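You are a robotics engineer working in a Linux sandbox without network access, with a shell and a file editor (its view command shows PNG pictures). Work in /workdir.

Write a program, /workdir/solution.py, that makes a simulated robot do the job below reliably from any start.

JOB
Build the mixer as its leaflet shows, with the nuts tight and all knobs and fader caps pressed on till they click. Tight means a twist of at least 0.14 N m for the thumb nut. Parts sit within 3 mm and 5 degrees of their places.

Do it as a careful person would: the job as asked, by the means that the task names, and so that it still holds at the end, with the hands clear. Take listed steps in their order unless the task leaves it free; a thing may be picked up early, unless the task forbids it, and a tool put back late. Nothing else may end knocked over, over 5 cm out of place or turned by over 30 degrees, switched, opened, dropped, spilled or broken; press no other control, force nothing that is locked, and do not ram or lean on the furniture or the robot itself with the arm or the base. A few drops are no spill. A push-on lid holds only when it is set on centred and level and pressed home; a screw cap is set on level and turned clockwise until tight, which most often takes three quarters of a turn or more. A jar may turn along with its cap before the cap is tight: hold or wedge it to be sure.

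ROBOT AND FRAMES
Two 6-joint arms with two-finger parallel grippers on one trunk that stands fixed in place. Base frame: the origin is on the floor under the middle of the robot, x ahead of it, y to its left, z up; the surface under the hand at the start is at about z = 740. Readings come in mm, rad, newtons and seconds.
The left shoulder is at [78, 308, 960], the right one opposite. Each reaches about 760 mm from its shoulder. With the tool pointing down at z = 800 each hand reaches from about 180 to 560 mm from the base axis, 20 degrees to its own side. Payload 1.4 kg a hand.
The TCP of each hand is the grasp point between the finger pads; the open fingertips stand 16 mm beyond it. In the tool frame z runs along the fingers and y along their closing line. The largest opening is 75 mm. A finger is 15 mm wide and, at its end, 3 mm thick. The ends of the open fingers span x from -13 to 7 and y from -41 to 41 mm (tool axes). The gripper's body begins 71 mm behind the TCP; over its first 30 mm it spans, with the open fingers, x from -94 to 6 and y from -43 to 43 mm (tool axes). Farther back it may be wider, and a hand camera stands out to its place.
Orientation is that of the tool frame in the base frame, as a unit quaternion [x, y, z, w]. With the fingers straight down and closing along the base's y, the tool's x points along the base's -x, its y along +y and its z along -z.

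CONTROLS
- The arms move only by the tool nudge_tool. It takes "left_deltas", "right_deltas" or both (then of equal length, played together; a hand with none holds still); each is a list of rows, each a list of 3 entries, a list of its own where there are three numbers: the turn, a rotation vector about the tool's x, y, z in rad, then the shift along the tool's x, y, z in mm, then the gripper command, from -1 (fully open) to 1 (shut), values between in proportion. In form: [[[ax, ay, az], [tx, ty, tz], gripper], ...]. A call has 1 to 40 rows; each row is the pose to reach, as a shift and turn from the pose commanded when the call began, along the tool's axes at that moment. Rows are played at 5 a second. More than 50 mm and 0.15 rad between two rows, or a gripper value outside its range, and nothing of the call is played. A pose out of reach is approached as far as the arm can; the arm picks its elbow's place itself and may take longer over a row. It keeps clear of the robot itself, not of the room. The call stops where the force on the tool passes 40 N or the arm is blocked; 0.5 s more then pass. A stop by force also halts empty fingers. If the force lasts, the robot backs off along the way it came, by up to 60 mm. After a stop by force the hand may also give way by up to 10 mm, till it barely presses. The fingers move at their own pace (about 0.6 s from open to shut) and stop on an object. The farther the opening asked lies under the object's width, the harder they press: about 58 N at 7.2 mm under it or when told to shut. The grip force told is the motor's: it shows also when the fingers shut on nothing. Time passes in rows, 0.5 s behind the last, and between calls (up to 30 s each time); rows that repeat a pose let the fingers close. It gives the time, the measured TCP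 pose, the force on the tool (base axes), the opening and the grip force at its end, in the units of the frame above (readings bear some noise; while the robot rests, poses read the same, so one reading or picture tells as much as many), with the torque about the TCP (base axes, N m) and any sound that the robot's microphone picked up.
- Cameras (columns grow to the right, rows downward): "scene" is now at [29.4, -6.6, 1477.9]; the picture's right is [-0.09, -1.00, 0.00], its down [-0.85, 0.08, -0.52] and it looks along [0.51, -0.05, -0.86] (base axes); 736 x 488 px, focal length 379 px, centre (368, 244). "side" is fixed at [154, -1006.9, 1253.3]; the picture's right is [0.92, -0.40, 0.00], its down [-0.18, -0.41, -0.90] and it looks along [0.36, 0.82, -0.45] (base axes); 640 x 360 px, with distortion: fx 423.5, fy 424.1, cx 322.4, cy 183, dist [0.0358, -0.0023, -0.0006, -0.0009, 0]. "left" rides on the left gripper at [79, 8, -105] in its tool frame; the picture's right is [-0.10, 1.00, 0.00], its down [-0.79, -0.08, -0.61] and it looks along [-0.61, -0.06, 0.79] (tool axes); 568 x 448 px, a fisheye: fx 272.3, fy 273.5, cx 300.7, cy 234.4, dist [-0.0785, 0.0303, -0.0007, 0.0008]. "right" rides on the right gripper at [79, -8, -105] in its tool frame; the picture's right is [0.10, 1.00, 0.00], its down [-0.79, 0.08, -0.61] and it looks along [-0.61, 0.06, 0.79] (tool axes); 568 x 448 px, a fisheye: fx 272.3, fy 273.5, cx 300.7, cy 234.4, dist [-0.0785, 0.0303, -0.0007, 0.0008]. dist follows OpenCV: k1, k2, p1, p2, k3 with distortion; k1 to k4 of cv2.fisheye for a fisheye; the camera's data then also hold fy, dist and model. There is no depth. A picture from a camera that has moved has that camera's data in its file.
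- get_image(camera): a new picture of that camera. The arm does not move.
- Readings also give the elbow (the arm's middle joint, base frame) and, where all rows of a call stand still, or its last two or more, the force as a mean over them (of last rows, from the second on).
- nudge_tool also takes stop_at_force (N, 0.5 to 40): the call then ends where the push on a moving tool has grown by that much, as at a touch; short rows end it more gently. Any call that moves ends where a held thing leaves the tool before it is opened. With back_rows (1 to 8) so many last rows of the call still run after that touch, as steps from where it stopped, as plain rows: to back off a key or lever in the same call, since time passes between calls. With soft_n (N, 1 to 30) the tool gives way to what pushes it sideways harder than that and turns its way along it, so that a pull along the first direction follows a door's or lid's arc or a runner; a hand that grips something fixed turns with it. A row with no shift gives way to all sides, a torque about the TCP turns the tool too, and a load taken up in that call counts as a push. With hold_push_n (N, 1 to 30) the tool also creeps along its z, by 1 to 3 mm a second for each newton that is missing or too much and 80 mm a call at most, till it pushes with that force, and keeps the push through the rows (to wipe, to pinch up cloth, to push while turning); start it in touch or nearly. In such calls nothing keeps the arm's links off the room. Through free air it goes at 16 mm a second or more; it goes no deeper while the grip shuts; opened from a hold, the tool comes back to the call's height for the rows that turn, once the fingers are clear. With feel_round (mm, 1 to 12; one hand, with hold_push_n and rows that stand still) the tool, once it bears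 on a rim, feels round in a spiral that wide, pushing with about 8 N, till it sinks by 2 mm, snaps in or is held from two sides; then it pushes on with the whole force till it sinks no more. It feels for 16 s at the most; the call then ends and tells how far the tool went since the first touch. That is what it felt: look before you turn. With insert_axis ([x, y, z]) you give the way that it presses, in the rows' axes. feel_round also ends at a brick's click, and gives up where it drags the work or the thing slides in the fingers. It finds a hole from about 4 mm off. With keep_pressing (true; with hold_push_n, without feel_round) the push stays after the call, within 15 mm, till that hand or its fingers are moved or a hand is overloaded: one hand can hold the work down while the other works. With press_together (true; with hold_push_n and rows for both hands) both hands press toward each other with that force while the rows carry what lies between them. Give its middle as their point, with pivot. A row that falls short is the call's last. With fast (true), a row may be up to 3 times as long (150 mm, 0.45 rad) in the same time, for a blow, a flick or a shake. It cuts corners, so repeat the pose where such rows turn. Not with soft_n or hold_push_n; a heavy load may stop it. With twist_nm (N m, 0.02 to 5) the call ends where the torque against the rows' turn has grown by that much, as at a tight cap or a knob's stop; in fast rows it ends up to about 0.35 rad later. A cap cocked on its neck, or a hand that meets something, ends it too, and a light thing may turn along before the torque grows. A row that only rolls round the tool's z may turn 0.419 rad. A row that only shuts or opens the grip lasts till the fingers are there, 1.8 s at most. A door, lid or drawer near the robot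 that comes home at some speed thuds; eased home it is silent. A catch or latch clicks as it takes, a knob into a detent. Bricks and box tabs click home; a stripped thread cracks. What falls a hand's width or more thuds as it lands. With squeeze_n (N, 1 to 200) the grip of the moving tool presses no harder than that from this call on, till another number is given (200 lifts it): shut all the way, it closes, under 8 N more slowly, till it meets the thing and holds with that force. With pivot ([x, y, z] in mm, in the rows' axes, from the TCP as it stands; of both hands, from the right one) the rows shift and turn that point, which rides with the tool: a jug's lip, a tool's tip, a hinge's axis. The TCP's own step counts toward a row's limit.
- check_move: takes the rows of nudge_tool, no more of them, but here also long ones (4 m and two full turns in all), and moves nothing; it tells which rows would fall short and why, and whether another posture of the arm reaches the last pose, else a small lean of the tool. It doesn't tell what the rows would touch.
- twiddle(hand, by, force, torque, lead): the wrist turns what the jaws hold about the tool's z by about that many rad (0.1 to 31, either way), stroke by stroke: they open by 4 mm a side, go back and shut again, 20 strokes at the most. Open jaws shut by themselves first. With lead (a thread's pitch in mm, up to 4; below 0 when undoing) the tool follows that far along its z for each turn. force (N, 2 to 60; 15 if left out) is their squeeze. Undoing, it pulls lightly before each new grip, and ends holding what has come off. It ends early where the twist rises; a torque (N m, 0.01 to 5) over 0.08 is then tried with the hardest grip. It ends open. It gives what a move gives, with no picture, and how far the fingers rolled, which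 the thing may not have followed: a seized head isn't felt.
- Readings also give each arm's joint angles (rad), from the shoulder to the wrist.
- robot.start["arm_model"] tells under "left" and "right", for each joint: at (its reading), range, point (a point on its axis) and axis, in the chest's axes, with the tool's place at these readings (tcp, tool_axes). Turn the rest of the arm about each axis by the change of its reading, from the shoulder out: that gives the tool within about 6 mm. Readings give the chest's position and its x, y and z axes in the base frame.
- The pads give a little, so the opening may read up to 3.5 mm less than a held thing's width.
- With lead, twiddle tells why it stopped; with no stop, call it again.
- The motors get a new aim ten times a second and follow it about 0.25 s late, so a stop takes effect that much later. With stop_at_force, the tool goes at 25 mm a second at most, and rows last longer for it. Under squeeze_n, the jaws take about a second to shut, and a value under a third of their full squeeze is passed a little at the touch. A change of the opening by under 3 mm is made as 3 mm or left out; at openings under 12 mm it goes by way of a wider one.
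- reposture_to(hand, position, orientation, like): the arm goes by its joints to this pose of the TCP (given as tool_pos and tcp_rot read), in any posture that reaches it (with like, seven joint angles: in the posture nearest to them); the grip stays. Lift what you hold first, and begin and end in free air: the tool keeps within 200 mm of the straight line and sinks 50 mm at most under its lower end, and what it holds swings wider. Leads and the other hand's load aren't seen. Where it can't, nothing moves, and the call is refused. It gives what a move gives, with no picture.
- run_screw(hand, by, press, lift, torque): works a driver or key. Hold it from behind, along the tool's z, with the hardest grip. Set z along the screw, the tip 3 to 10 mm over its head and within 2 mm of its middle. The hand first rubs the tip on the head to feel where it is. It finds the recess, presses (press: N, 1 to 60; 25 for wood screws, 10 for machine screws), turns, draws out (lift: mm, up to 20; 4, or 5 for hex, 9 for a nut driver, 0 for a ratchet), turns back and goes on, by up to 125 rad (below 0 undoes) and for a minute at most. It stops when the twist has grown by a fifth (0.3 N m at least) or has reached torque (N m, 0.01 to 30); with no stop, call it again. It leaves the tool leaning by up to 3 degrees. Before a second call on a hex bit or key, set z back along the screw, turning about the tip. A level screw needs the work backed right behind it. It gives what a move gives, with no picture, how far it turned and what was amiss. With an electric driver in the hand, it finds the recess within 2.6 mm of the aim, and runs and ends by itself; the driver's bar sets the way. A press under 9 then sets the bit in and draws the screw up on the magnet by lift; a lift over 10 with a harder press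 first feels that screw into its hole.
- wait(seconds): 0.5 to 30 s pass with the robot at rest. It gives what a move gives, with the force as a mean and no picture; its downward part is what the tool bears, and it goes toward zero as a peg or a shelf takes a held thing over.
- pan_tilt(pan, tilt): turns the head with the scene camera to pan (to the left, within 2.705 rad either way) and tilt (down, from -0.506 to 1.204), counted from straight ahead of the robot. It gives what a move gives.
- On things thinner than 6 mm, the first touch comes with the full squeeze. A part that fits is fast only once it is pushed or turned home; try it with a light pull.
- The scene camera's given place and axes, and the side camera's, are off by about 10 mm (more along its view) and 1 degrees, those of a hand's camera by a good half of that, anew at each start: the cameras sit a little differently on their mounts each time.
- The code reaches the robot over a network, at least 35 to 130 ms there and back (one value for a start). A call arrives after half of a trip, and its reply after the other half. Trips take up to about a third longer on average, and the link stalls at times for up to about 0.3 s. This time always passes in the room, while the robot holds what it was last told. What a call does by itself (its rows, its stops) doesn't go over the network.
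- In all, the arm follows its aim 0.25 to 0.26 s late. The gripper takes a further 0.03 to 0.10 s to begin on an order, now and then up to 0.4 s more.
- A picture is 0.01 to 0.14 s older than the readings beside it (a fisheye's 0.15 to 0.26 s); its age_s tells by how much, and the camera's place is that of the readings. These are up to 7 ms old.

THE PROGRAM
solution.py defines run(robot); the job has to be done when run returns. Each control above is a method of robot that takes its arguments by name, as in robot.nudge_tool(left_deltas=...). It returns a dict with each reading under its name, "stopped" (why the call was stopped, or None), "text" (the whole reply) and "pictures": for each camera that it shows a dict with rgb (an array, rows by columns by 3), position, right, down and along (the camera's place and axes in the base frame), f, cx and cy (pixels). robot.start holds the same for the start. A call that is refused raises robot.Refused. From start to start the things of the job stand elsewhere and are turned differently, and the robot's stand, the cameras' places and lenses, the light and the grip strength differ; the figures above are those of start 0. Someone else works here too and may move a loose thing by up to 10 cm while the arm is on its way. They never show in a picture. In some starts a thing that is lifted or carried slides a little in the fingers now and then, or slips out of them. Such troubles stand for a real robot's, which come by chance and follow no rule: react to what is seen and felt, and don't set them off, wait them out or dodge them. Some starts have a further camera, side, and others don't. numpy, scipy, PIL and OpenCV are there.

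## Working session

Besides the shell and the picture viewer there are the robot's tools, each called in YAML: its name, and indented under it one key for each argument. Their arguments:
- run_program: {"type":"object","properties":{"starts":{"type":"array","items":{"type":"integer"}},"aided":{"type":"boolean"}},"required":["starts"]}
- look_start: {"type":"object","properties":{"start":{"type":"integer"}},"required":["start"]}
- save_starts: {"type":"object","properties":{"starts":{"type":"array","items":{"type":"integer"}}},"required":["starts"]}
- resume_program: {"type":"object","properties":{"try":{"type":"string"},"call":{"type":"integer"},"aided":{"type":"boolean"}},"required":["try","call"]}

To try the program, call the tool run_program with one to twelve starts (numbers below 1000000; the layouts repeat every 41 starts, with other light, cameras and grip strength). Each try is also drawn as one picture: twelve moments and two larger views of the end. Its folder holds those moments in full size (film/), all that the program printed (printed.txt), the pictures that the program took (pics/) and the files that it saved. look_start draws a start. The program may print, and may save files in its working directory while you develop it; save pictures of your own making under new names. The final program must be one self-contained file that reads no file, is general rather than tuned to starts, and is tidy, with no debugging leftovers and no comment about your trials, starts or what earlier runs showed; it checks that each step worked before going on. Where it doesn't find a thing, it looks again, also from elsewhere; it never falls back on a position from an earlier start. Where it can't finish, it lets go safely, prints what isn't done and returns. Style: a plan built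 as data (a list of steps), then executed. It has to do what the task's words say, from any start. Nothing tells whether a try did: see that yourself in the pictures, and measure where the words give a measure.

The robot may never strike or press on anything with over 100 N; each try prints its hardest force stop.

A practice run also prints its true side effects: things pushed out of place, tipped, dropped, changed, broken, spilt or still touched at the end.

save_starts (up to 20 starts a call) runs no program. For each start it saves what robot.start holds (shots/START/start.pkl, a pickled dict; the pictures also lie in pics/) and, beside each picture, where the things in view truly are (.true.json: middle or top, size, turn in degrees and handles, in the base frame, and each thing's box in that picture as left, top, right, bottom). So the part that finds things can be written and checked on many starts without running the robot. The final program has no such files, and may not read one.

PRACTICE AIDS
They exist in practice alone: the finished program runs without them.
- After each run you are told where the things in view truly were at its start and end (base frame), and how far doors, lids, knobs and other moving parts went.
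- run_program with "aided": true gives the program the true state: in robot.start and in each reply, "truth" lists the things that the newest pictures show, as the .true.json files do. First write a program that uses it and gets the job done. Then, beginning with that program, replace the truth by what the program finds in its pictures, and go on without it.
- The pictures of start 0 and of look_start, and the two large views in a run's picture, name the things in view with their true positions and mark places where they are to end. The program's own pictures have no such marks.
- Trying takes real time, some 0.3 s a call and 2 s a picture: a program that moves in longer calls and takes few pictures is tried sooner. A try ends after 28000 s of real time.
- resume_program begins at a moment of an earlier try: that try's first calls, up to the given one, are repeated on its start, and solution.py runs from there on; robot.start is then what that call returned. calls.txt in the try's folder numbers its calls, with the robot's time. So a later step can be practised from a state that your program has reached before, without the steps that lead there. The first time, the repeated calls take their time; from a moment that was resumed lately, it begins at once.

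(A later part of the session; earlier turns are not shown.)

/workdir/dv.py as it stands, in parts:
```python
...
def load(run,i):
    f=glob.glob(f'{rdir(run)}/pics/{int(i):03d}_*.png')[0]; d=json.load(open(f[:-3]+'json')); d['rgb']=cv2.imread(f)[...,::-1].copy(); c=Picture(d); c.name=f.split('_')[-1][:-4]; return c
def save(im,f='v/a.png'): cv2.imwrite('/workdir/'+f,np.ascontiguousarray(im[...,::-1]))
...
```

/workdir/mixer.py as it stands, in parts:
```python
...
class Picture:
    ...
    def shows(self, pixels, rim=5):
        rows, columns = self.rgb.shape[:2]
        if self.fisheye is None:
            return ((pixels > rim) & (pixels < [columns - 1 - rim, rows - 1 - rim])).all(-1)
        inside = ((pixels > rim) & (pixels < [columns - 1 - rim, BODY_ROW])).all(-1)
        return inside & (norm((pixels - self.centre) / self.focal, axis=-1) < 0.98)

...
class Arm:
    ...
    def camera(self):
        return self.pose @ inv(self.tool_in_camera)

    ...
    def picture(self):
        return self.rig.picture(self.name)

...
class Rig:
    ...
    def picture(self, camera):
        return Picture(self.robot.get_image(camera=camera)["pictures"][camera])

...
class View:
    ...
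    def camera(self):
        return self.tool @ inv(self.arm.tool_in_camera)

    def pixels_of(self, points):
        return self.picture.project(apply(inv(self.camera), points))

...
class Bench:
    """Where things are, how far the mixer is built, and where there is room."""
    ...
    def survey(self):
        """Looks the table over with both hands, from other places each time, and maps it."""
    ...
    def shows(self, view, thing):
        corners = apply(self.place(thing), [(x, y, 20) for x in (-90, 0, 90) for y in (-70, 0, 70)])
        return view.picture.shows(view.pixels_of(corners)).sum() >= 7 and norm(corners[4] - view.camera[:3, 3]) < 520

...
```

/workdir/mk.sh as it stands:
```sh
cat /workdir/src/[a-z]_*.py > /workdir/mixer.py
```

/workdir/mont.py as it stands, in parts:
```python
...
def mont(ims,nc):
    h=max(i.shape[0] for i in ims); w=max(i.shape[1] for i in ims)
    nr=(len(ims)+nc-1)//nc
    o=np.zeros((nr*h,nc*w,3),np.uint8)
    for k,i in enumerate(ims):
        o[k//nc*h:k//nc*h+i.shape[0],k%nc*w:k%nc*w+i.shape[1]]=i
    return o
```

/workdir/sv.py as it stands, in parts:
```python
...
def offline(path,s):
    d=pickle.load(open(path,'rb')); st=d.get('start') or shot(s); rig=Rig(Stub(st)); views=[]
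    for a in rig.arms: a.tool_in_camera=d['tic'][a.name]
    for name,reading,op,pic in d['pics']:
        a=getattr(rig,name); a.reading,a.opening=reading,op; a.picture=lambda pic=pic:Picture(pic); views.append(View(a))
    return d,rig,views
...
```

```bash
cd /workdir; cat src/e_views.py src/f_bench.py
```

```text
# ---------------------------------------------------------------- what a hand camera sees on the table

CELL, GRID_CORNER = 2.5, np.array([100.0, -800.0])
GRID = GRID_CORNER + CELL * np.moveaxis(np.indices((350, 620)), 0, -1)
# Colours as they differ from the table's: the range of hue (degrees) and of strength, in log ratios.
TINTS = {"blue": (105, 165, 0.2, 9), "red": (-28, 10, 0.45, 9), "yellow": (-92, -60, 0.45, 9), "wood": (-62, -38, 0.4, 9),
         "green": (-165, -115, 0.35, 9), "pale": (-85, -25, 0.1, 0.4), "table": (-181, 181, -1, 0.075)}


def disc(radius):
    return cv2.getStructuringElement(cv2.MORPH_ELLIPSE, (2 * int(radius / CELL) + 1,) * 2)


def cells(points):
    index = np.round((points[..., :2] - GRID_CORNER) / CELL).astype(int)
    return tuple(np.moveaxis(np.clip(index, 0, np.array(GRID.shape[:2]) - 1), -1, 0))


class Part:
    """A nut, knob or cap that stands loose on the table."""

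    def __init__(self, kind, T, weight=1.0):
        self.kind, self.pose, self.weight = kind, T, weight

    @property
    def place(self):
        return self.pose[:2, 3]


class View:
    """A hand camera's picture, placed in the room by the newest calibration."""

    def __init__(self, arm):
        self.arm, self.picture = arm, arm.picture()
        self.reading, self.fingers = arm.reading, arm.fingers()
        logs = np.log(cv2.GaussianBlur(self.picture.rgb.astype(np.float32), (0, 0), 0.8) + 10)
        self.light, tint = np.exp(logs.max(-1)), logs[..., ::2] - logs[..., 1:2]
        if arm.table_tint is None:
            tints = self.on_grid(np.dstack([tint, self.light]), 0, GRID[100:240:2, 120:520:2]).reshape(-1, 3)
            counts, *edges = np.histogram2d(*tints[tints[:, 2] > 55, :2].T, 30, [[-0.3, 0.06], [-0.12, 0.24]])
            peak = np.unravel_index(cv2.GaussianBlur(counts, (0, 0), 1).argmax(), counts.shape)
            arm.table_tint = np.array([edge[k:k + 2].mean() for edge, k in zip(edges, peak)])
        self.tint = tint - arm.table_tint
        hue, strength = np.arctan2(self.tint[..., 1], self.tint[..., 0]) / DEG, norm(self.tint, axis=-1)
        self.masks = {name: (a < hue) & (hue < b) & (c < strength) & (strength < d) for name, (a, b, c, d) in TINTS.items()}
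        self.masks["table"] &= self.light > 42
        self.masks["pale"] &= self.light > 100

    @property
    def tool(self):
        return self.arm.rig.calibration.true_pose(self.reading, self.arm.side)

    @property
    def camera(self):
        return self.tool @ inv(self.arm.tool_in_camera)

    def pixels_of(self, points):
        return self.picture.project(apply(inv(self.camera), points))

    def on_grid(self, image, height, grid=GRID):
        """An image of the picture's size, laid onto the level plane at a height over the table."""
        pixels = self.pixels_of(np.dstack([grid, np.full(grid.shape[:2], TABLE + height)]))
        pixels = np.where(self.picture.shows(pixels)[..., None], pixels, -9).astype(np.float32)
        return cv2.remap(image.astype(np.float32), pixels[..., 0], pixels[..., 1], cv2.INTER_LINEAR)

    def covered(self, scene=()):
        """The pixels that show the fingers, something of the scene, or nothing of use."""
        pixels = np.moveaxis(np.indices(self.light.shape)[::-1, 1::3, 1::3], 0, -1)
        bodies = [self.fingers] + [(solids, inv(self.camera) @ T) for solids, T in scene]
        hit = cast(bodies, self.picture.rays(pixels.reshape(-1, 2)))[1].reshape(pixels.shape[:2]) >= 0
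        hit = (hit | ~self.picture.shows(pixels)).astype(np.uint8)
        return cv2.dilate(cv2.resize(hit, self.light.shape[::-1], interpolation=cv2.INTER_NEAREST), np.ones((3, 3))) > 0

    def best_rectangle(self, tint, half, height):
        """The score and pose of the rectangle on the table that a colour fills best."""
        inside, table = (self.on_grid(self.masks[name], height, GRID[::2, ::2]) for name in (tint, "table"))
        offsets = (np.moveaxis(np.indices((75, 75)), 0, -1) - 37) * 2 * CELL
        trials = []
        for yaw in np.arange(0, 180, 7.5) * DEG:
            beyond = (abs(offsets @ about_z(yaw)[:2, :2]) - half).max(-1)
            core, ring = (beyond < 0) * 1.0, ((beyond > 0) & (beyond < 25)) * 1.0
            scores = sum(cv2.filter2D(image, -1, kernel, borderType=cv2.BORDER_CONSTANT)
                         for image, kernel in ((inside, core - 2 * ring), (table, 0.3 * ring - core))) / core.sum()
            trials.append((scores.max(), on_table(*GRID[::2, ::2].reshape(-1, 2)[scores.argmax()], yaw)))
        return max(trials, key=lambda trial: trial[0])

    def likeness(self, solids, T):
        """How well the picture's reds and greens agree with those of a model at T in the camera's frame."""
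        pixels = np.moveaxis(np.indices(self.light.shape)[::-1, ::2, ::2], 0, -1).reshape(-1, 2)
        pixels = pixels[self.picture.shows(pixels)]
        colour, index, _ = cast([(solids, T), self.fingers], self.picture.rays(pixels))
        own = (index >= 0) & (index < len(solids)) & (colour[:, 0] > 0)
        if own.sum() < 50:
            return 0.0
        redness = np.log((colour[own, 0] + 10) / (colour[own, 1] + 10))
        return np.corrcoef(redness, self.tint[pixels[own, 1], pixels[own, 0], 0])[0, 1]

    def fit_part(self, kind, T):
        """Fits a part that stands on the table near T."""
        spread = (1e-3, 1e-3, 0.5 if kind == "cap" else 1e-3, 20, 20, 0.5)
        return Fit(self.picture, PART_MODELS[kind] + GROUND, inv(self.camera) @ T, spread, [self.fingers],
                   reaches=(5, 3, 2, 2), spacing=2.0)

    def has_hole(self, T):
        """Whether a yellow part at T is dark in the middle of its top, as a nut is."""
        angles = np.arange(12) * np.pi / 6
        ring = np.c_[np.cos(angles), np.sin(angles), 0 * angles]
        middle, rim = (self.picture.colours(self.pixels_of(T[:3, 3] + radius * ring + 13.5 * UP)[None])[0].sum(-1)
                       for radius in (1.2, 5.5))
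        return middle.min() < 0.62 * np.median(rim)

    def parts(self, scene, table):
        """The loose parts in the picture. scene: the large things; table: the cells of the table's top."""
        camera, free = self.camera, ~self.covered(scene)
        coloured = self.masks["red"] | self.masks["blue"] | self.masks["yellow"]
        plain = ~self.masks["table"] & ~cv2.dilate(coloured.astype(np.uint8), np.ones((5, 5))).astype(bool)
        found = []
        for tint, mask in [(name, self.masks[name]) for name in ("red", "blue", "yellow")] + [("plain", plain)]:
            mask = cv2.morphologyEx((mask & free).astype(np.uint8), cv2.MORPH_OPEN, np.ones((2, 2)))
            contours = cv2.findContours(mask, cv2.RETR_CCOMP, cv2.CHAIN_APPROX_SIMPLE)[0]
            cv2.drawContours(mask, [c for c in contours if cv2.contourArea(c) < 700], -1, 1, -1)
            depth = cv2.GaussianBlur(cv2.distanceTransform(mask, cv2.DIST_L2, 5), (0, 0), 1)
            peaks = np.argwhere((depth > 2) & (depth == cv2.dilate(depth, np.ones((9, 9)))))
            for row, column in sorted(peaks, key=lambda peak: -depth[tuple(peak)]):
                ray = camera[:3, :3] @ self.picture.rays((column, row))
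                distance = (TABLE + 8 - camera[2, 3]) / min(ray[2], -0.01)
                spot, scale = camera[:3, 3] + distance * ray, distance / self.picture.focal[0]
                radius = (depth[row, column] + 0.8) * scale
                if distance > 620 or not 5 < radius < 20 or not table[cells(spot)]:
                    continue
                angles = np.arange(24) * np.pi / 12
                ring = (column, row) + np.c_[np.cos(angles), np.sin(angles)] * (radius + 10) / scale
                ring = np.round(ring[self.picture.shows(ring)]).astype(int).T[::-1]
                if self.masks["table"][tuple(ring)].sum() >= 9 and all(norm(p.place - spot[:2]) > 14 for p in found):
                    found += self.name_part(tint, radius, spot, distance)
        return found

    def name_part(self, tint, radius, spot, distance):
        """The part, if any, that fits a round blob of a tint."""
        if tint == "yellow":
            trials = [("nut", 0), ("yellow", 0)]
        elif tint == "plain":
            trials = [("black", 0)] if radius > 11.7 else [("cap", yaw * DEG) for yaw in range(0, 180, 30)]
        else:
            trials = [(tint, 0)]
        fits = [(kind, self.fit_part(kind, on_table(*spot[:2], yaw))) for kind, yaw in trials]
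        if tint == "yellow":
            fits = fits[:1] if self.has_hole(self.camera @ fits[0][1].pose) else fits[1:]
        kind, fit = max(fits, key=lambda named: named[1].merit)
        T = levelled(self.camera @ fit.pose)
        return [Part(kind, T, fit.quality * (300 / distance) ** 3)] if fit.quality > 0.5 else []


# ---------------------------------------------------------------- what is known of the bench

TALL = 400.0
MAIN_SLOT = 2  # of the rack
# Where the hands look from: x, y (mirrored for the right hand), z, yaw and tilt in degrees.
OUTLOOKS = ((350, 410, 950, 0, 0), (500, 420, 950, 5, 20), (400, 330, 970, 10, 18), (430, 240, 950, -30, 20),
            (470, 130, 920, 10, 24), (350, 120, 930, -10, 2), (390, 70, 940, -12, 20))
PARKING = (330, 410, 950, 0, 0)


def outlook(arm, x, y, z, yaw, tilt):
    return arm.within_reach(hand_pose((x, y * arm.side, z), yaw * arm.side * DEG, tilt * DEG))


class Bench:
    """Where things are, how far the mixer is built, and where there is room."""

    def __init__(self, rig):
        self.rig, self.calibration = rig, rig.calibration
        self.racked, self.carded, self.closed = set(range(4)), set(), False
        self.fitted, self.parts = [], []
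        self.table = self.open = self.low = None
        self.chance = np.random.default_rng(0)

    def things(self):
        return ["case", "rack"] + ([] if self.closed else ["plate"])

    def place(self, thing):
        return self.calibration.place(thing)

    def model(self, thing):
        if thing == "plate":
            return plate_model()
        if thing == "rack":
            return rack_model() + [s for k in self.racked for s in card_model(k == MAIN_SLOT, RACK_SLOTS[k], RACK_FLOOR)]
        if self.closed:
            return closed_model() + [s.at(T) for kind, T in self.fitted for s in PART_MODELS[kind]]
        return case_model() + [s for k in self.carded for s in card_model(k == 3, COLUMNS[k], CASE_FLOOR)]

    def scene(self, without=()):
        return [(self.model(thing), self.place(thing)) for thing in self.things() if thing not in without]

    def fit(self, view, thing, guess, held=(), slide=30):
        return locate(view.picture, self.model(thing) + GROUND, inv(view.camera) @ guess, LOOSE, [view.fingers, *held], slide)

    def learn(self, view, thing, fit):
        return self.calibration.learn(thing, view.reading, view.arm.side, inv(view.arm.tool_in_camera) @ fit.pose)

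    def search(self, views, thing, held=(), rival=None):
        """Finds a large thing anywhere in the pictures and notes its place; gives its view and fit."""
        mark = {"case": ("pale", (125, 90), 50) if self.closed else ("green", (122, 86), 20),
                "rack": ("wood", (88, 83), 12), "plate": ("pale", (125, 90), 2)}[thing]
        rectangles = sorted(((*view.best_rectangle(*mark), view) for view in views), key=lambda r: -r[0])
        for score, T, view in rectangles[:3]:
            turns = np.arange(0, 360, 90 if thing == "rack" else 180) * DEG
            fits = [self.fit(view, thing, T @ pose(about_z(turn)), held, 25) for turn in turns if score > 0.15]
            fits = [fit for fit in fits + [rival] if fit and fit.quality > 0.6 and len(fit.outline) > 100
                    and lean_of(view.camera @ fit.pose) < 12 * DEG and abs((view.camera @ fit.pose)[2, 3] - TABLE) < 35]
            if fits:
                fit = max(fits, key=lambda f: f.quality + view.likeness(self.model(thing), f.pose))
                if not self.learn(view, thing, fit):
                    self.calibration.put(thing, view.camera @ fit.pose, 60)
                    if not self.learn(view, thing, fit):
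                        continue
                return view, fit
        return None

    def sight(self, view, thing, held=()):
        """The pose of a large thing in a view, be it where it was expected or not."""
        self.calibration.loosen(thing, 0.4)
        fit = self.fit(view, thing, self.place(thing), held, 20)
        if fit.quality < 0.66 or not self.learn(view, thing, fit):
            found = self.search([view], thing, held, fit)
            if found is None:
                raise Trouble(f"the {thing} is not where it was")
            fit = found[1]
        return view.camera @ fit.pose

    def survey(self):
        """Looks the table over with both hands, from other places each time, and maps it."""
        views, (left, right) = [], self.rig.arms
        for places in zip(OUTLOOKS, OUTLOOKS[::-1]):
            aside = self.chance.uniform(-1, 1, 5) * (25, 25, 10, 10, 3) * (self.table is not None)
            reply = self.rig.move({arm: [outlook(arm, *(place + aside))] for arm, place in zip((left, right), places)}, 0, rest=3)
            if reply["stopped"]:
                raise Trouble("an arm was stopped while looking round")
            views += [View(left), View(right)]
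        left.move(outlook(left, *PARKING))
        self.take_in(views)

    def take_in(self, views):
        """Makes the map anew from a round of pictures."""
        for thing in self.things():
            found = self.search(views, thing)
            if found is None:
                raise Trouble(f"the {thing} is not to be seen")
            for view in sorted(views, key=lambda v: v.arm is not found[0].arm):
                if view is not found[0] and self.shows(view, thing):
                    fit = self.fit(view, thing, self.place(thing))
                    if fit.quality > 0.7 and len(fit.outline) > 150:
                        self.learn(view, thing, fit)
        self.map_table(views)
        sightings = sorted((part for view in views for part in view.parts(self.scene(), self.table)), key=lambda p: -p.weight)
        self.parts = []
        for part in sightings:
            near = [other for other in sightings if norm(other.place - part.place) < 15]
            votes = {kind: sum(other.weight for other in near if other.kind == kind) for kind in PART_MODELS}
            if part.kind == max(votes, key=votes.get) and all(norm(other.place - part.place) > 15 for other in self.parts):
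                self.parts.append(Part(part.kind, part.pose, votes[part.kind]))

    def shows(self, view, thing):
        corners = apply(self.place(thing), [(x, y, 20) for x in (-90, 0, 90) for y in (-70, 0, 70)])
        return view.picture.shows(view.pixels_of(corners)).sum() >= 7 and norm(corners[4] - view.camera[:3, 3]) < 520

    def map_table(self, views):
        """Marks the table's top, the part of it that is open, and all room with nothing tall in it."""
        bare = sum(view.on_grid(view.masks["table"] & ~view.covered(), 0) for view in views) > 0.8
        bare = cv2.morphologyEx(bare.astype(np.uint8), cv2.MORPH_OPEN, disc(8))
        bare |= self.relief(self.scene(), np.zeros(bare.shape, np.float32)) > 0
        labels, stats = cv2.connectedComponentsWithStats(cv2.morphologyEx(bare, cv2.MORPH_CLOSE, disc(45)))[1:3]
        self.open = labels == 1 + stats[1:, cv2.CC_STAT_AREA].argmax()
        hull = cv2.convexHull(np.argwhere(self.open)[:, ::-1].astype(np.int32))
        self.table = cv2.fillConvexPoly(np.zeros_like(bare), hull, 1) > 0
        self.low = self.open | (~self.table & np.logical_or.accumulate(self.open[::-1])[::-1])

    def obstacles(self, without=()):
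        """The relief of everything on the bench, a little wider than it is."""
        parts = [(PART_MODELS[part.kind], part.pose) for part in self.parts if part not in without and "parts" not in without]
        return cv2.dilate(self.relief(self.scene(without) + parts), disc(CELL))

    def relief(self, scene, heights=None):
        """The height of what stands on each cell of the grid."""
        heights = np.where(self.low, 0, TALL).astype(np.float32) if heights is None else heights
        for corners in sorted((apply(T, s.corners) for solids, T in scene for s in solids), key=lambda c: c[:, 2].max()):
            outline = cv2.convexHull(np.round((corners[:, 1::-1] - GRID_CORNER[::-1]) / CELL * 16).astype(np.int32))
            cv2.fillConvexPoly(heights, outline, float(corners[:, 2].max() - TABLE), shift=4)
        return heights
```

```bash
cd /workdir; cat src/g_planning.py; cat hx.py; cat sv.py dv.py; cat solution.py
```

```text
# ---------------------------------------------------------------- choosing grips, places and ways

TILTS = np.arange(0, 53, 4) * DEG
FACING = -90 * DEG  # the mixer's yaw when its faders are nearest to the robot
CASE_HALF, PLATE_HALF = (137, 91), (125, 90)
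WIDTHS = {"nut": (19,), "red": (17,), "blue": (17,), "yellow": (17,), "black": (28,), "cap": (24, 13)}
FINGER_HEIGHTS = {"nut": 2.8, "cap": 3.5}  # of the fingertips over a part's foot; knobs are held higher


def turned(angles):
    return np.array([pose(about_z(angle)) for angle in angles])


def pinch(tilt, height=0.0):
    """The tool pose that leans towards +x with its fingertips over the origin, their lowest corner at height."""
    ahead = 6 * max(0, np.tan(tilt - 20 * DEG))
    return hand_pose((ahead, 0, height + 6 * abs(np.sin(tilt))), 0, tilt) @ shift(-1.2, 0, -16)


def hand_points(opening):
    """Points on the outside of the fingers, the gripper's body and its camera, in the tool's frame."""
    zs, *columns = np.array(FINGER)[::-1].T
    points = []
    for z, s in itertools.product((16, 10, 3, -5, -14, -24, -35, -48, -60), SIGNS):
        x0, x1, _, thickness = (np.interp(z, zs, column) for column in columns)
        points += [(x, s * (opening / 2 + y), z) for x in (x0, (x0 + x1) / 2, x1) for y in (0, thickness)]
    points += itertools.product((-97, -62, -27, 9), (-46, -15, 15, 46), (-68, -150))
    points += itertools.product((71, 86, 101), (-24, 0, 24), (-96, -130))
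    return np.array(points + [(x, 0, -100) for x in (25, 40, 55)], float)


def clearance(poses, opening, relief):
    """How high the hand stays over a relief, for one tool pose or many."""
    points = hand_points(opening) @ np.swapaxes(poses[..., :3, :3], -1, -2) + poses[..., None, :3, 3]
    return (points[..., 2] - TABLE - relief[cells(points)]).min(-1)


def awkwardness(arm, poses, lift):
    """A cost, in degrees of tilt, for tool poses that are to be left or reached from `lift` mm above."""
    margin = np.minimum(ease(poses, arm.side), ease(shift(z=lift) @ poses, arm.side))
    roll = backward(poses, arm.side)[..., 5]
    return np.where(margin > 0, 8 * (1 - np.cos(roll)) + 40 * np.maximum(0.1 - margin, 0), np.inf)


class Grips:
    """Every way in which an arm can hold a small part at T, by tilt, yaw and width, with its cost."""

    def __init__(self, arm, kind, T, relief, lift):
        self.arm, self.widths = arm, WIDTHS[kind]
        yaws = np.arange(0, 360, 90 if kind == "cap" else 15) * DEG + (90 * DEG if kind == "cap" else 0)
        holds = turned(yaws) @ np.array([pinch(tilt, FINGER_HEIGHTS.get(kind, 5.0)) for tilt in TILTS])[:, None]
        self.holds = holds.reshape(len(TILTS), -1, len(self.widths), 4, 4)[:, :, ::-1]
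        self.costs = awkwardness(arm, T @ self.holds, lift)
        for k, width in enumerate(self.widths):
            costs = self.costs[..., k]
            usable = np.isfinite(costs)
            costs[usable] += np.where(clearance(T @ self.holds[:, :, k][usable], width + 12, relief) > 0.5, 0, np.inf)
        self.least = self.costs.min(1)

    def best(self, tilt, k):
        return self.holds[tilt, self.costs[tilt, :, k].argmin(), k]


class Transfer:
    """The cheapest way to take a part with one set of grips and leave it with another."""

    def __init__(self, start, end):
        costs = start.least + end.least + TILTS[:, None] / DEG
        tilt, k = np.unravel_index(costs.argmin(), costs.shape)
        self.arm, self.cost, self.width = start.arm, costs[tilt, k], start.widths[k]
        self.take, self.leave = start.best(tilt, k), end.best(tilt, k)


def rim(half, step=14):
    """Points on and within the outline of a rectangle."""
    xs, ys = (np.linspace(-h, h, int(2 * h / step) + 2) for h in half)
    return np.array([(x, y, 0, 1) for x in xs for y in ys if abs(x) == xs[-1] or abs(y) == ys[-1] or x in xs[::4] and y in ys[::4]])


def under(poses, half, image):
    """An image's values under a rectangle, for each of its poses."""
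    return image[cells(rim(half) @ np.swapaxes(poses, -1, -2))]


def outside(poses, half, points):
    """How far points lie outside a rectangle, for each of its poses."""
    local = (np.reshape(points, (-1, 2)) - poses[..., None, :2, 3]) @ poses[..., :2, :2]
    return (abs(local) - half).max(-1)


def glide(start, end, turn):
    """Poses along a straight way on which a thing turns evenly by an angle."""
    way = end[:3, 3] - start[:3, 3]
    parts = np.linspace(0, 1, int(max(norm(way) / 12, abs(turn) / (4 * DEG))) + 2)
    return np.array([pose(about_z(part * turn) @ start[:3, :3], start[:3, 3] + part * way) for part in parts])


def turns_between(start, end):
    short = wrap(yaw_of(end) - yaw_of(start))
    return short, short - np.copysign(2 * np.pi, short)


class Planner:
    """Works out moves on the bench's map."""

    def __init__(self, bench):
        self.bench, self.arms = bench, bench.rig.arms

    def transfer(self, part, goal, lift=25):
        """The best way for either arm to carry a part straight to a goal."""
        relief = self.bench.obstacles([part])
        return min((Transfer(Grips(arm, part.kind, part.pose, relief, 8), Grips(arm, part.kind, goal, relief, lift))
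                    for arm in self.arms), key=lambda transfer: transfer.cost)

    def spots(self, part, keep_clear=lambda places: True):
        """Places on the table where a part can stand well away from all else, handiest first."""
        taken = (self.bench.obstacles([part]) > 0) | ~self.bench.table & ~self.bench.low
        room, inland = (cv2.distanceTransform(mask.astype(np.uint8), cv2.DIST_L2, 5)[::6, ::6] * CELL
                        for mask in (~taken, self.bench.table))
        places = GRID[::6, ::6]
        reach = np.min([norm(places - ARM_BASE[:2] * [1, arm.side], axis=-1) for arm in self.arms], 0)
        costs = 0.5 * np.maximum(reach, 440) + 0.1 * norm(places - part.place, axis=-1) + 0.15 * inland - 2 * np.minimum(room, 42)
        good = (room > 27) & (inland > 24) & (reach > 220)
        places, costs = places[good], costs[good]
        costs = np.where(keep_clear(places), costs, np.inf)
        return [on_table(*places[k], FACING) for k in np.argsort(costs) if np.isfinite(costs[k])]

    def in_the_way(self, path, half, margin):
        near = outside(path, half, [part.place for part in self.bench.parts]).reshape(len(path), -1).min(0) < margin
        return [part for part, hit in zip(self.bench.parts, near) if hit]

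    def passable(self, path, half, relief, height=0.0):
        """Whether a thing can follow a path; the first bit of it may be as tight as its place is."""
        far = norm((path - path[0])[:, :2] @ [*half, 0, 1], axis=1) > 25
        return (under(path[far], np.add(half, 6), relief) <= height).all()

    def case_way(self):
        """The path on which the case gets to the handiest free place; None if it stands well enough."""
        bench, relief = self.bench, self.bench.obstacles(["case", "parts"])
        now, places = bench.place("case"), [part.place for part in bench.parts]
        goals = np.array([on_table(x, y, FACING) for x in range(410, 620, 10) for y in range(-90, 91, 10)])
        goals = goals[(under(goals, np.add(CASE_HALF, 12), relief) == 0).all(-1) & under(goals, CASE_HALF, bench.table).all(-1)]
        if len(goals) == 0:
            raise Trouble("there is no room for the case")

        def distance(T):
            return T[..., 0, 3] + 0.6 * abs(T[..., 1, 3])

        slack = 60 if bench.carded else 30
        if (distance(now) < distance(goals).min() + slack and abs(wrap(yaw_of(now) - FACING)) < 12 * DEG
                and under(now, np.subtract(CASE_HALF, 25), bench.table).all()):
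            return None
        for goal in goals[np.argsort(distance(goals) + 4 * (outside(goals, CASE_HALF, places) < 35).sum(-1))][:40]:
            turns = turns_between(now, goal)
            paths = [glide(now, goal, turns[0])] if abs(turns[0]) < 60 * DEG else []
            if not (paths and self.passable(paths[0], CASE_HALF, relief)):
                paths = []
                for dx, dy, turn in itertools.product((0, 25, 50), (0, -30, 30, -60, 60), turns):
                    if abs(turn) < 215 * DEG:
                        first, second = (pose(T[:3, :3], goal[:3, 3] + (dx, dy, 0)) for T in (now, goal))
                        paths.append(np.vstack([glide(now, first, 0), glide(first, second, turn), glide(second, goal, 0)]))
            paths = [path for path in paths if self.passable(path, CASE_HALF, relief)]
            if paths:
                return min(paths, key=lambda path: len(path) + 6 * len(self.in_the_way(path, CASE_HALF, 20)))
        raise Trouble("there is no way for the case")

    def case_grips(self, path):
        """For each arm its tool poses along as much of the path as the two can drag the case in one go."""
        relief, closed = self.bench.obstacles(["parts"]), self.bench.closed
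        points = [(x, -15, PLATE_FOOT + 18) for x in (-HANDLE_X, HANDLE_X)] if closed else [(x, y, 52.5) for x, y in STUDS]
        tracks = (path @ np.c_[points, np.ones(len(points))].T)[:, :3].transpose(2, 0, 1)
        options = []
        for arm in self.arms:
            yaws = [wrap(yaw_of(path[0]) - FACING, np.pi)] if closed else np.array([0, -15, -30]) * arm.side * DEG
            holds = (turned(yaws) @ np.array([pinch(tilt) for tilt in TILTS])[:, None]).reshape(-1, 4, 4)
            options.append([])
            for track in tracks:
                poses = np.array([shift(*point) for point in track]) @ holds[:, None]
                usable = np.isfinite(awkwardness(arm, poses[:, 0], 25)) & (closed | (clearance(poses[:, 0], 22, relief) > 0))
                usable = np.logical_and.accumulate((ease(poses, arm.side) > 0) & usable[:, None], 1).sum(1)
                options[-1].append(poses[usable.argmax(), :usable.max()])
        pairs = []
        for left, right in itertools.permutations(range(len(points)), 2):
            apart = np.logical_and.accumulate(tracks[left, :, 1] - tracks[right, :, 1] > 145).sum()
            count = min(apart, len(options[0][left]), len(options[1][right]))
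            pairs.append((count, norm(tracks[left, 0] - tracks[right, 0]) - max(tracks[left, 0, 0], tracks[right, 0, 0]), left, right))
        count, _, left, right = max(pairs)
        if count < min(3, len(path)):
            raise Trouble("the case is out of reach")
        return dict(zip(self.arms, (options[0][left][:count], options[1][right][:count])))

    def plate_leg(self, arm):
        """The plate's next move: the hold, the path on the table (None: onto the case) and whether it is lifted."""
        bench = self.bench
        now, seat = bench.place("plate"), bench.place("case") @ shift(z=PLATE_FOOT)
        ends = list(itertools.product((-HANDLE_X, HANDLE_X), SIGNS))
        lifts = np.array([shift(x, 32 * s) @ pose(about_z(-s * 90 * DEG)) @ pinch(tilt, 5)
                          for x, s in ends for tilt in TILTS[:11]])
        drags = np.array([shift(x, 22 * s, HANDLE_Z) @ pose(rotation([0, lean * DEG, 0]) @ about_z(-s * 90 * DEG))
                          @ hand_pose((0, 0, 0), 0, tilt) @ shift(0, 0, -5)
                          for x, s in ends for lean in range(-50, 51, 10) for tilt in TILTS[::2].tolist() + [TILTS[-1]]])
        relief, around_it = bench.obstacles(["plate", "parts"]), bench.obstacles(["plate"])
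        lifts_now, drags_now = (awkwardness(arm, now @ holds, lift) + np.arccos(-holds[:, 2, 2]) / DEG / 2
                                + np.where(clearance(now @ holds, 28, around_it) > 0, 0, np.inf)
                                for holds, lift in ((lifts, 45), (drags, 5)))
        onto_case = awkwardness(arm, seat @ lifts, 45)
        if np.isfinite(lifts_now + onto_case).any():
            return lifts[(lifts_now + onto_case).argmin()], None, True
        goals = np.array([on_table(x, y * arm.side, yaw * DEG)
                          for x in range(360, 700, 30) for y in range(210, 540, 30) for yaw in range(0, 360, 15)])
        goals = goals[(under(goals, np.add(PLATE_HALF, 18), relief) == 0).all(-1) & under(goals, PLATE_HALF, bench.table).all(-1)]
        clutter = 60 * (outside(goals, PLATE_HALF, [part.place for part in bench.parts]) < 28).sum(-1)
        holding = awkwardness(arm, goals[:, None] @ lifts, 70) + np.arccos(-lifts[:, 2, 2]) / DEG / 2
        by_hold = onto_case
        for _ in range(4):
            by_goal = (holding + by_hold).min(1) + clutter + 100
            by_hold = np.minimum(by_hold, (holding + by_goal[:, None]).min(0))
        by_goal += norm(goals[:, :2, 3] - now[:2, 3], axis=1) / 10
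        drags, drags_now = drags[np.isfinite(drags_now)], drags_now[np.isfinite(drags_now)]
        costs = np.hstack([holding + lifts_now, awkwardness(arm, goals[:, None] @ drags, 5) + drags_now + 60]) + by_goal[:, None]
        legs, holds = [], np.vstack([lifts, drags])
        for goal, hold in zip(*np.unravel_index(np.argsort(costs, axis=None)[:3000], costs.shape)):
            if not np.isfinite(costs[goal, hold]) or legs and costs[goal, hold] > min(legs)[0]:
                break
            lifted = hold < len(lifts)
            for turn in turns_between(now, goals[goal]):
                path = glide(now, goals[goal], turn)
                if (ease(shift(z=45 * lifted) @ path @ holds[hold], arm.side) > 0).all() and self.passable(path, PLATE_HALF, relief):
                    swept = 0 if lifted else 60 * len(self.in_the_way(path, PLATE_HALF, 20)) + abs(turn) / DEG / 3
                    legs.append((costs[goal, hold] + swept, len(legs), holds[hold], path, lifted))
        if not legs:
            raise Trouble("there is no way to bring the faceplate within reach")
        return min(legs)[2:]


import json,pickle,time,numpy as np
import mixer as M
from mixer import *
np.set_printoptions(precision=2,suppress=True,linewidth=170)
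class Log:
    def __init__(s,robot): s.r=robot; s.start=robot.start; s.Refused=robot.Refused; s.f=open('log.jsonl','w'); s.n=0; s.w('start',{},robot.start); s.last=robot.start
    def w(s,n,k,r):
        d={a:b for a,b in r.items() if a not in('pictures','text')}; d['extra']=extra(r)
        s.f.write(json.dumps({'n':s.n,'call':n,'args':{a:(len(b) if a.endswith('deltas') else b) for a,b in k.items()},'r':d},default=lambda o:o.tolist())+'\n'); s.f.flush()
    def __getattr__(s,n):
        def f(**k):
            r=getattr(s.r,n)(**k); s.n+=1; s.w(n,k,r); s.last=r; return r
        return f
def extra(r): return [l[:230] for l in r['text'].split('\n') if l and not l.startswith(('left_','right_','time','chest','head','left joints','right joints','stops so far','stopped in row'))]
def find(r,n): return [t for t in r['truth'] if t['name']==n]
def say(a,t='',goal=None):
    r=a.rig.robot.last; g=gap_between(a.aim,a.reading) if goal is None else gap_between(goal,a.pose)
    print(t,a.name[0],'#%d'%a.rig.robot.n,'p',a.pose[:3,3].round(1),'e',g[3:].round(1),(g[:3]/DEG).round(1),'F',a.force,'T',a.torque,'op',a.opening,(r.get('stopped') or '')[8:90],*extra(r))
MODELS={'rack':rack_model()+[b for x in RACK_SLOTS for b in card_model(x==22,x,6)]+GROUND,'case':case_model()+GROUND,'plate':plate_model()+GROUND}
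def init(rig,st):
    for n,k,off in(('main card','rack',-22),('mixer case','case',0),('faceplate','plate',0)):
        t=find(st,n)[0]; rig.calibration.put(k,on_table(*t['centre'][:2],t['yaw']*DEG)@shift(off))
    for a in rig.arms: a.find_fingers(Picture(st['pictures'][a.name]))
def see(a,k,slide=40,model=None,others=(),pic=None):
    pic=pic or a.picture(); cal=a.rig.calibration; g=inv(a.camera)@cal.place(k)
    f=locate(pic,model or MODELS[k],g,LOOSE,[a.fingers(),*others],slide); X=inv(a.tool_in_camera)@f.pose
    ok=f.quality>.6 and cal.learn(k,a.reading,a.side,X); W=a.pose@X; d=gap_between(cal.place(k),W)
    print(' see',k,'#%d'%a.rig.robot.n,'q%.2f'%f.quality,len(f.outline),ok,'mis%.0f'%getattr(cal,'misfit',0),'jump',(f.pose@inv(g)@a.tool_in_camera-a.tool_in_camera)[:3,3].round(1),'res',d[3:].round(1),(d[:3]/DEG).round(1))
    return W
def dump(rig,name,**k):
    st=dict(cal=rig.calibration,arms=[{a:b for a,b in vars(x).items() if a!='rig'} for x in rig.arms],k=k); pickle.dump(st,open(f'st_{name}.pkl','wb')); print('DUMP',name,rig.robot.n)
def restore(robot,path):
    st=pickle.load(open(path,'rb')); rig=Rig.__new__(Rig); rig.robot=robot; rig.calibration=st['cal']; rig.arms=[]
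    for d in st['arms']: a=Arm.__new__(Arm); vars(a).update(d); a.rig=rig; rig.arms.append(a)
    rig.left,rig.right=rig.arms; return rig,st['k']
def tip(place,yaw,tilt): return hand_pose(place,yaw*DEG,tilt*DEG)@shift(-1,0,-16)
def held(a,model,guess,t='',pic=None,slide=20):
    pic=pic or a.picture(); f=locate(pic,model,a.tool_in_camera@guess,(.1,.1,.1,10,10,10),[a.fingers()],slide); X=inv(a.tool_in_camera)@f.pose; d=untwist(inv(guess)@X)
    print(' held',t,'#%d'%a.rig.robot.n,'q%.2f'%f.quality,len(f.outline),d[3:].round(1),(d[:3]/DEG).round(1),'world lean',(rotation_vector(inv(levelled(a.pose@X))@a.pose@X)/DEG).round(1)); return X,pic
MODELS['closed']=closed_model()+GROUND
def part_on_table(a,kind,p,yaw=0,slide=30):
    pic=a.picture(); C=a.camera; g=inv(C)@on_table(p[0],p[1],yaw)
    f=locate(pic,PART_MODELS[kind]+GROUND,g,(1e-3,1e-3,.5 if kind=='cap' else 1e-3,30,30,.7),[a.fingers()],slide,roll=0,zoom=0)
    W=C@f.pose; r=W[:3,3]-C[:3,3]; w=C[:3,3]+r*(740-C[2,3])/r[2]
    f=Fit(pic,PART_MODELS[kind]+GROUND,inv(C)@on_table(w[0],w[1],yaw_of(W)),(1e-3,1e-3,.5 if kind=='cap' else 1e-3,30,30,.7),[a.fingers()],spacing=2,reaches=(4,2.5,2)); W=C@f.pose
    print(' part',kind,'#%d'%a.rig.robot.n,'q%.2f'%f.quality,len(f.outline),W[:3,3].round(1),'moved',(W[:2,3]-p[:2]).round(1),'yaw %.1f'%(yaw_of(W)/DEG)); return levelled(W)
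def part_held(a,kind,X,pic=None,sp=(.02,.02,.02,3,3,1)):
    pic=pic or a.picture(); f=Fit(pic,PART_MODELS[kind],a.tool_in_camera@X,sp,[a.fingers()],spacing=2,reaches=(6,4,2.5,2)); Y=inv(a.tool_in_camera)@f.pose; d=untwist(inv(X)@Y)
    print(' held',kind,'#%d'%a.rig.robot.n,'q%.2f'%f.quality,len(f.outline),d[3:].round(1),(d[:3]/DEG).round(1)); return Y,pic
def truly(robot,n,near):
    ts=find(robot.last,n); t=min(ts,key=lambda t:norm(np.subtract(t['centre'][:2],near[:2]))) if ts else None; print(' truth',t and {k:v for k,v in t.items() if k not in('name','size','box')})
import sys,time
from dv import *
class Stub:
    def __init__(s,st): s.start=st
def offline(path,s):
    d=pickle.load(open(path,'rb')); st=d.get('start') or shot(s); rig=Rig(Stub(st)); views=[]
    for a in rig.arms: a.tool_in_camera=d['tic'][a.name]
    for name,reading,op,pic in d['pics']:
        a=getattr(rig,name); a.reading,a.opening=reading,op; a.picture=lambda pic=pic:Picture(pic); views.append(View(a))
    return d,rig,views
def mapim(b):
    h=b.relief(b.scene()); im=np.zeros(h.shape+(3,),np.uint8); im[b.low]=(40,40,40); im[b.table]=(120,60,60); im[b.open]=(110,130,145); m=(h>0)&(h<TALL); im[m]=(h[m,None]*2+(60,100,40)).clip(0,255)
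    col=dict(nut=(255,150,0),yellow=(255,255,0),red=(255,0,0),blue=(0,0,255),black=(0,0,0),cap=(255,255,255))
    for p in b.parts: r,c=cells(p.place); cv2.circle(im,(int(c),int(r)),4,col[p.kind],-1)
    return np.ascontiguousarray(im[::-1,::-1])
def report(d,b):
    tr=d['truth']; g=lambda n:[t for t in tr if t['name']==n][0]
    for n,k,off in(('main card','rack',-22),('mixer case','case',0),('faceplate','plate',0)):
        t=g(n); e=gap_between(on_table(*t['centre'][:2],t['yaw']*DEG)@shift(off),b.place(k)); print(k,e[3:5].round(0),round(e[2]/DEG,1),end='; ')
    print({k:[round(float(p.weight),1) for p in b.parts if p.kind==k] for k in PART_MODELS})
    for t in tr:
        k=t['name'].split()[0].replace('thumb','nut')
        if k in PART_MODELS:
            e=min([norm(p.place-t['centre'][:2]) for p in b.parts if p.kind==k]+[999])
            if e>25: print('  MISS',k,t['centre'],round(e))
if __name__=='__main__':
    ims=[]
    for f in sorted(glob.glob(f'runs/{sys.argv[1]}*/survey.pkl')):
        s=int(f.split('start')[1].split('/')[0])
        if sys.argv[2:] and str(s) not in sys.argv[2:]: continue
        d,rig,views=offline(f,s); b=Bench(rig); t=time.time()
        try: b.take_in(views)
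        except Trouble as e: print(s,e); continue
        print(s,'%.0fs'%(time.time()-t),end=' '); report(d,b); ims.append(mapim(b)); pickle.dump({k:v for k,v in vars(b).items() if k!='rig'},open(f'/workdir/v/bench{s}.pkl','wb'))
    save(mont(ims,3))
import json,glob,pickle,cv2,numpy as np
import mixer as M
from mixer import *
from mont import mont
from truth import things
np.set_printoptions(precision=2,suppress=True,linewidth=170)
def rdir(run): return sorted(glob.glob(f'/workdir/runs/{run}*'))[0]
def load(run,i):
    f=glob.glob(f'{rdir(run)}/pics/{int(i):03d}_*.png')[0]; d=json.load(open(f[:-3]+'json')); d['rgb']=cv2.imread(f)[...,::-1].copy(); c=Picture(d); c.name=f.split('_')[-1][:-4]; return c
def save(im,f='v/a.png'): cv2.imwrite('/workdir/'+f,np.ascontiguousarray(im[...,::-1]))
def shot(s): return pickle.load(open(f'/workdir/shots/{s}/start.pkl','rb'))
def draw(pic,fits,k=2,gamma=.75,crop=None):
    im=cv2.resize((255*(pic.rgb/255.)**gamma).astype(np.uint8),None,fx=k,fy=k,interpolation=cv2.INTER_CUBIC); P=[]
    for f in fits:
        o=getattr(f,'outline',f)
        if not hasattr(o,'pixels'): continue
        good=getattr(f,'found',np.ones(len(o),bool)); P.append(o.pixels)
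        for p,g in zip(o.pixels,good): cv2.circle(im,tuple(np.round((p+.5)*k-.5).astype(int)),1 if k>2.4 else 0,(0,255,255) if g else (255,0,255),-1)
    if crop is not None and P:
        uv=np.vstack(P); a=np.maximum((uv.min(0)-crop)*k,0).astype(int); b=((uv.max(0)+crop)*k).astype(int); im=im[a[1]:b[1],a[0]:b[0]]
    return np.ascontiguousarray(im[::-1,::-1] if pic.fisheye is not None else im)
import sys; sys.path.insert(0,'/workdir')
from hx import *
def run(robot):
    robot=Log(robot); rig=Rig(robot); L,R=rig.arms
    for a in rig.arms: a.find_fingers(Picture(robot.start['pictures'][a.name]))
    out=[]; seen={}
    for t in robot.start['truth']: seen[t['name'],tuple(t['centre'])]=t
    old=Arm.picture
    def pic(a):
        p=old(a); out.append((a.name,a.reading,a.opening,robot.last['pictures'][a.name]))
        for t in robot.last['truth']: seen[t['name'],tuple(t['centre'])]=t
        return p
    Arm.picture=pic; b=Bench(rig); b.take_in=lambda v:0; b.survey()
    pickle.dump(dict(pics=out,truth=list(seen.values()),tic={a.name:a.tool_in_camera for a in rig.arms},start=dict(robot.start)),open('survey.pkl','wb'))
```

View /workdir/start0/pics/000_scene.png

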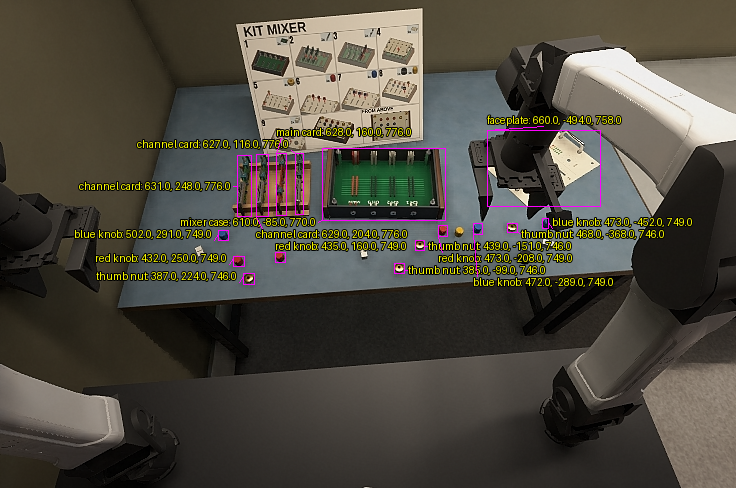

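```bash
cd /workdir; ls runs; sh mk.sh; time python3 sv.py 017; cat truth.py show.py mont.py
```

```text
003_start1
004_start1
005_start10
005_start7
006_start12
006_start24
007_start24
008_start24
009_start24
010_start12
011_start12
012_start12
013_start12
014_start12
015_start12
016_start1
016_start10
016_start16
016_start17
016_start2
016_start7
017_start1
017_start10
017_start12
017_start13
017_start17
017_start24
017_start4
017_start7
1 17s rack [ 2. -1.] -0.0; case [ 2. -1.] -0.5; plate [ 1. -0.] -0.5; {'nut': [1.0, 1.8, 0.4], 'red': [4.6, 4.9, 1.9], 'blue': [2.1, 3.3, 1.8, 0.1], 'yellow': [5.4], 'black': [3.4], 'cap': [4.1, 3.2, 1.0]}
  MISS nut [337.0, -208.0, 746.0] 402
10 15s rack [ 0. -7.] -1.4; case [-5. -7.] -1.2; plate [-8. -9.] -0.9; {'nut': [3.3, 1.4, 2.0, 2.4], 'red': [4.3, 3.5, 3.0], 'blue': [3.4, 2.4, 2.4], 'yellow': [3.7], 'black': [3.5], 'cap': [5.1, 4.2, 5.4]}
12 17s rack [-16.  32.] 4.2; case [ 4. 35.] 4.0; plate [28. 35.] 3.6; {'nut': [2.1, 1.3, 1.2], 'red': [3.6, 2.2, 1.7], 'blue': [4.6, 2.6, 1.5], 'yellow': [4.2], 'black': [1.3], 'cap': [3.9, 3.7, 4.6]}
  MISS nut [385.0, 226.0, 746.0] 27
  MISS nut [425.0, -152.0, 746.0] 28
  MISS nut [385.0, -428.0, 746.0] 306
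  MISS red [335.0, 232.0, 749.0] 26
  MISS red [344.0, -357.0, 749.0] 31
  MISS blue [379.0, 338.0, 749.0] 33
13 16s rack [ -6. -13.] -1.8; case [-13. -12.] -1.1; plate [-18. -15.] -1.8; {'nut': [1.3, 1.0], 'red': [6.0, 5.7, 5.0], 'blue': [4.9, 5.8, 3.1], 'yellow': [4.7], 'black': [3.4], 'cap': [4.4, 2.9, 4.5]}
  MISS nut [499.0, 53.0, 746.0] 78
  MISS nut [402.0, -206.0, 746.0] 67
17 17s rack [-19.   4.] 0.3; case [-19.   4.] -0.3; plate [-16.   2.] 0.5; {'nut': [1.7, 1.6, 2.1, 0.6], 'red': [5.6, 5.5, 1.2], 'blue': [4.4, 3.7, 2.2], 'yellow': [5.3], 'black': [4.2], 'cap': [5.1, 3.7, 0.8]}
24 17s rack [-13. -11.] -1.2; case [-17. -11.] -0.7; plate [-21. -12.] -0.5; {'nut': [3.0, 2.2, 0.7], 'red': [4.9, 4.8, 6.0], 'blue': [3.2, 2.6, 1.2], 'yellow': [5.6], 'black': [2.6], 'cap': [5.3, 3.8, 1.3]}
  MISS nut [328.0, -355.0, 746.0] 240
4 14s rack [ 6. -6.] -0.2; case [ 4. -6.] -0.4; plate [ 4. -7.] -0.6; {'nut': [2.9, 2.2, 2.7, 1.1], 'red': [5.4, 4.8, 2.5], 'blue': [5.3, 5.9, 4.3], 'yellow': [4.0], 'black': [1.8], 'cap': [4.5, 4.4, 3.3]}
7 15s rack [-5. -3.] -0.6; case [-6. -3.] -0.2; plate [-4. -5.] 0.2; {'nut': [4.2, 2.2, 2.1, 1.2], 'red': [6.2, 4.8, 4.2], 'blue': [4.6, 5.0, 0.7], 'yellow': [3.4], 'black': [4.1], 'cap': [4.3, 1.9, 3.2]}
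import json,glob,numpy as np
def things(s):
    th={}
    for f in glob.glob(f'shots/{s}/pics/*.true.json'):
        for t in json.load(open(f))['things']: th[(t['name'],tuple(t['centre']))]=t
    return list(th.values())
import sys,cv2,glob
from mont import mont
# show.py run scale ncols ids...
run=glob.glob(f'runs/{sys.argv[1]}*')[0]; s=float(sys.argv[2]); nc=int(sys.argv[3]); ims=[]
for i in sys.argv[4:]:
    f=glob.glob(f'{run}/pics/{int(i):03d}_*.png')[0]
    im=cv2.imread(f)
    if 'left' in f or 'right' in f: im=im[::-1,::-1]
    im=cv2.resize(im,None,fx=s,fy=s,interpolation=cv2.INTER_CUBIC)
    cv2.putText(im,i,(5,20),0,.7,(0,255,255),2); ims.append(im)
cv2.imwrite('v/a.png',mont(ims,nc))
import sys,cv2,numpy as np
def mont(ims,nc):
    h=max(i.shape[0] for i in ims); w=max(i.shape[1] for i in ims)
    nr=(len(ims)+nc-1)//nc
    o=np.zeros((nr*h,nc*w,3),np.uint8)
    for k,i in enumerate(ims):
        o[k//nc*h:k//nc*h+i.shape[0],k%nc*w:k%nc*w+i.shape[1]]=i
    return o
real	2m13.575s
user	2m10.365s
sys	0m1.239s
```

```bash
cd /workdir; cat > t15.py <<'E'
from sv import *
ims=[]
for s,p in((1,(337,-208)),(13,(499,53)),(13,(402,-206)),(24,(328,-355)),(12,(410,-395))):
    d,rig,views=offline(f'runs/017_start{s}/survey.pkl',s); v=pickle.load(open(f'v/bench{s}.pkl','rb')); rig.calibration=v['calibration']; b=Bench(rig); vars(b).update(v)
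    row=[]
    for w in views:
        px=w.pixels_of(np.array([*p,746.]))
        if w.picture.shows(px) and norm(w.camera[:3,3]-[*p,746])<450:
            x,y=px.astype(int); c=lambda im:cv2.getRectSubPix(im,(70,70),(float(x),float(y)))
            m=np.dstack([w.masks['yellow'],w.masks['table'],w.masks['wood']]).astype(np.uint8)*255
            row.append(cv2.resize(np.vstack([c(w.picture.rgb),c(m)]),None,fx=2.5,fy=2.5,interpolation=0))
    ims+=(row+[row[0]*0]*6)[:4]
save(mont(ims,8))
E
python3 t15.py
```

```text
(no output)
```

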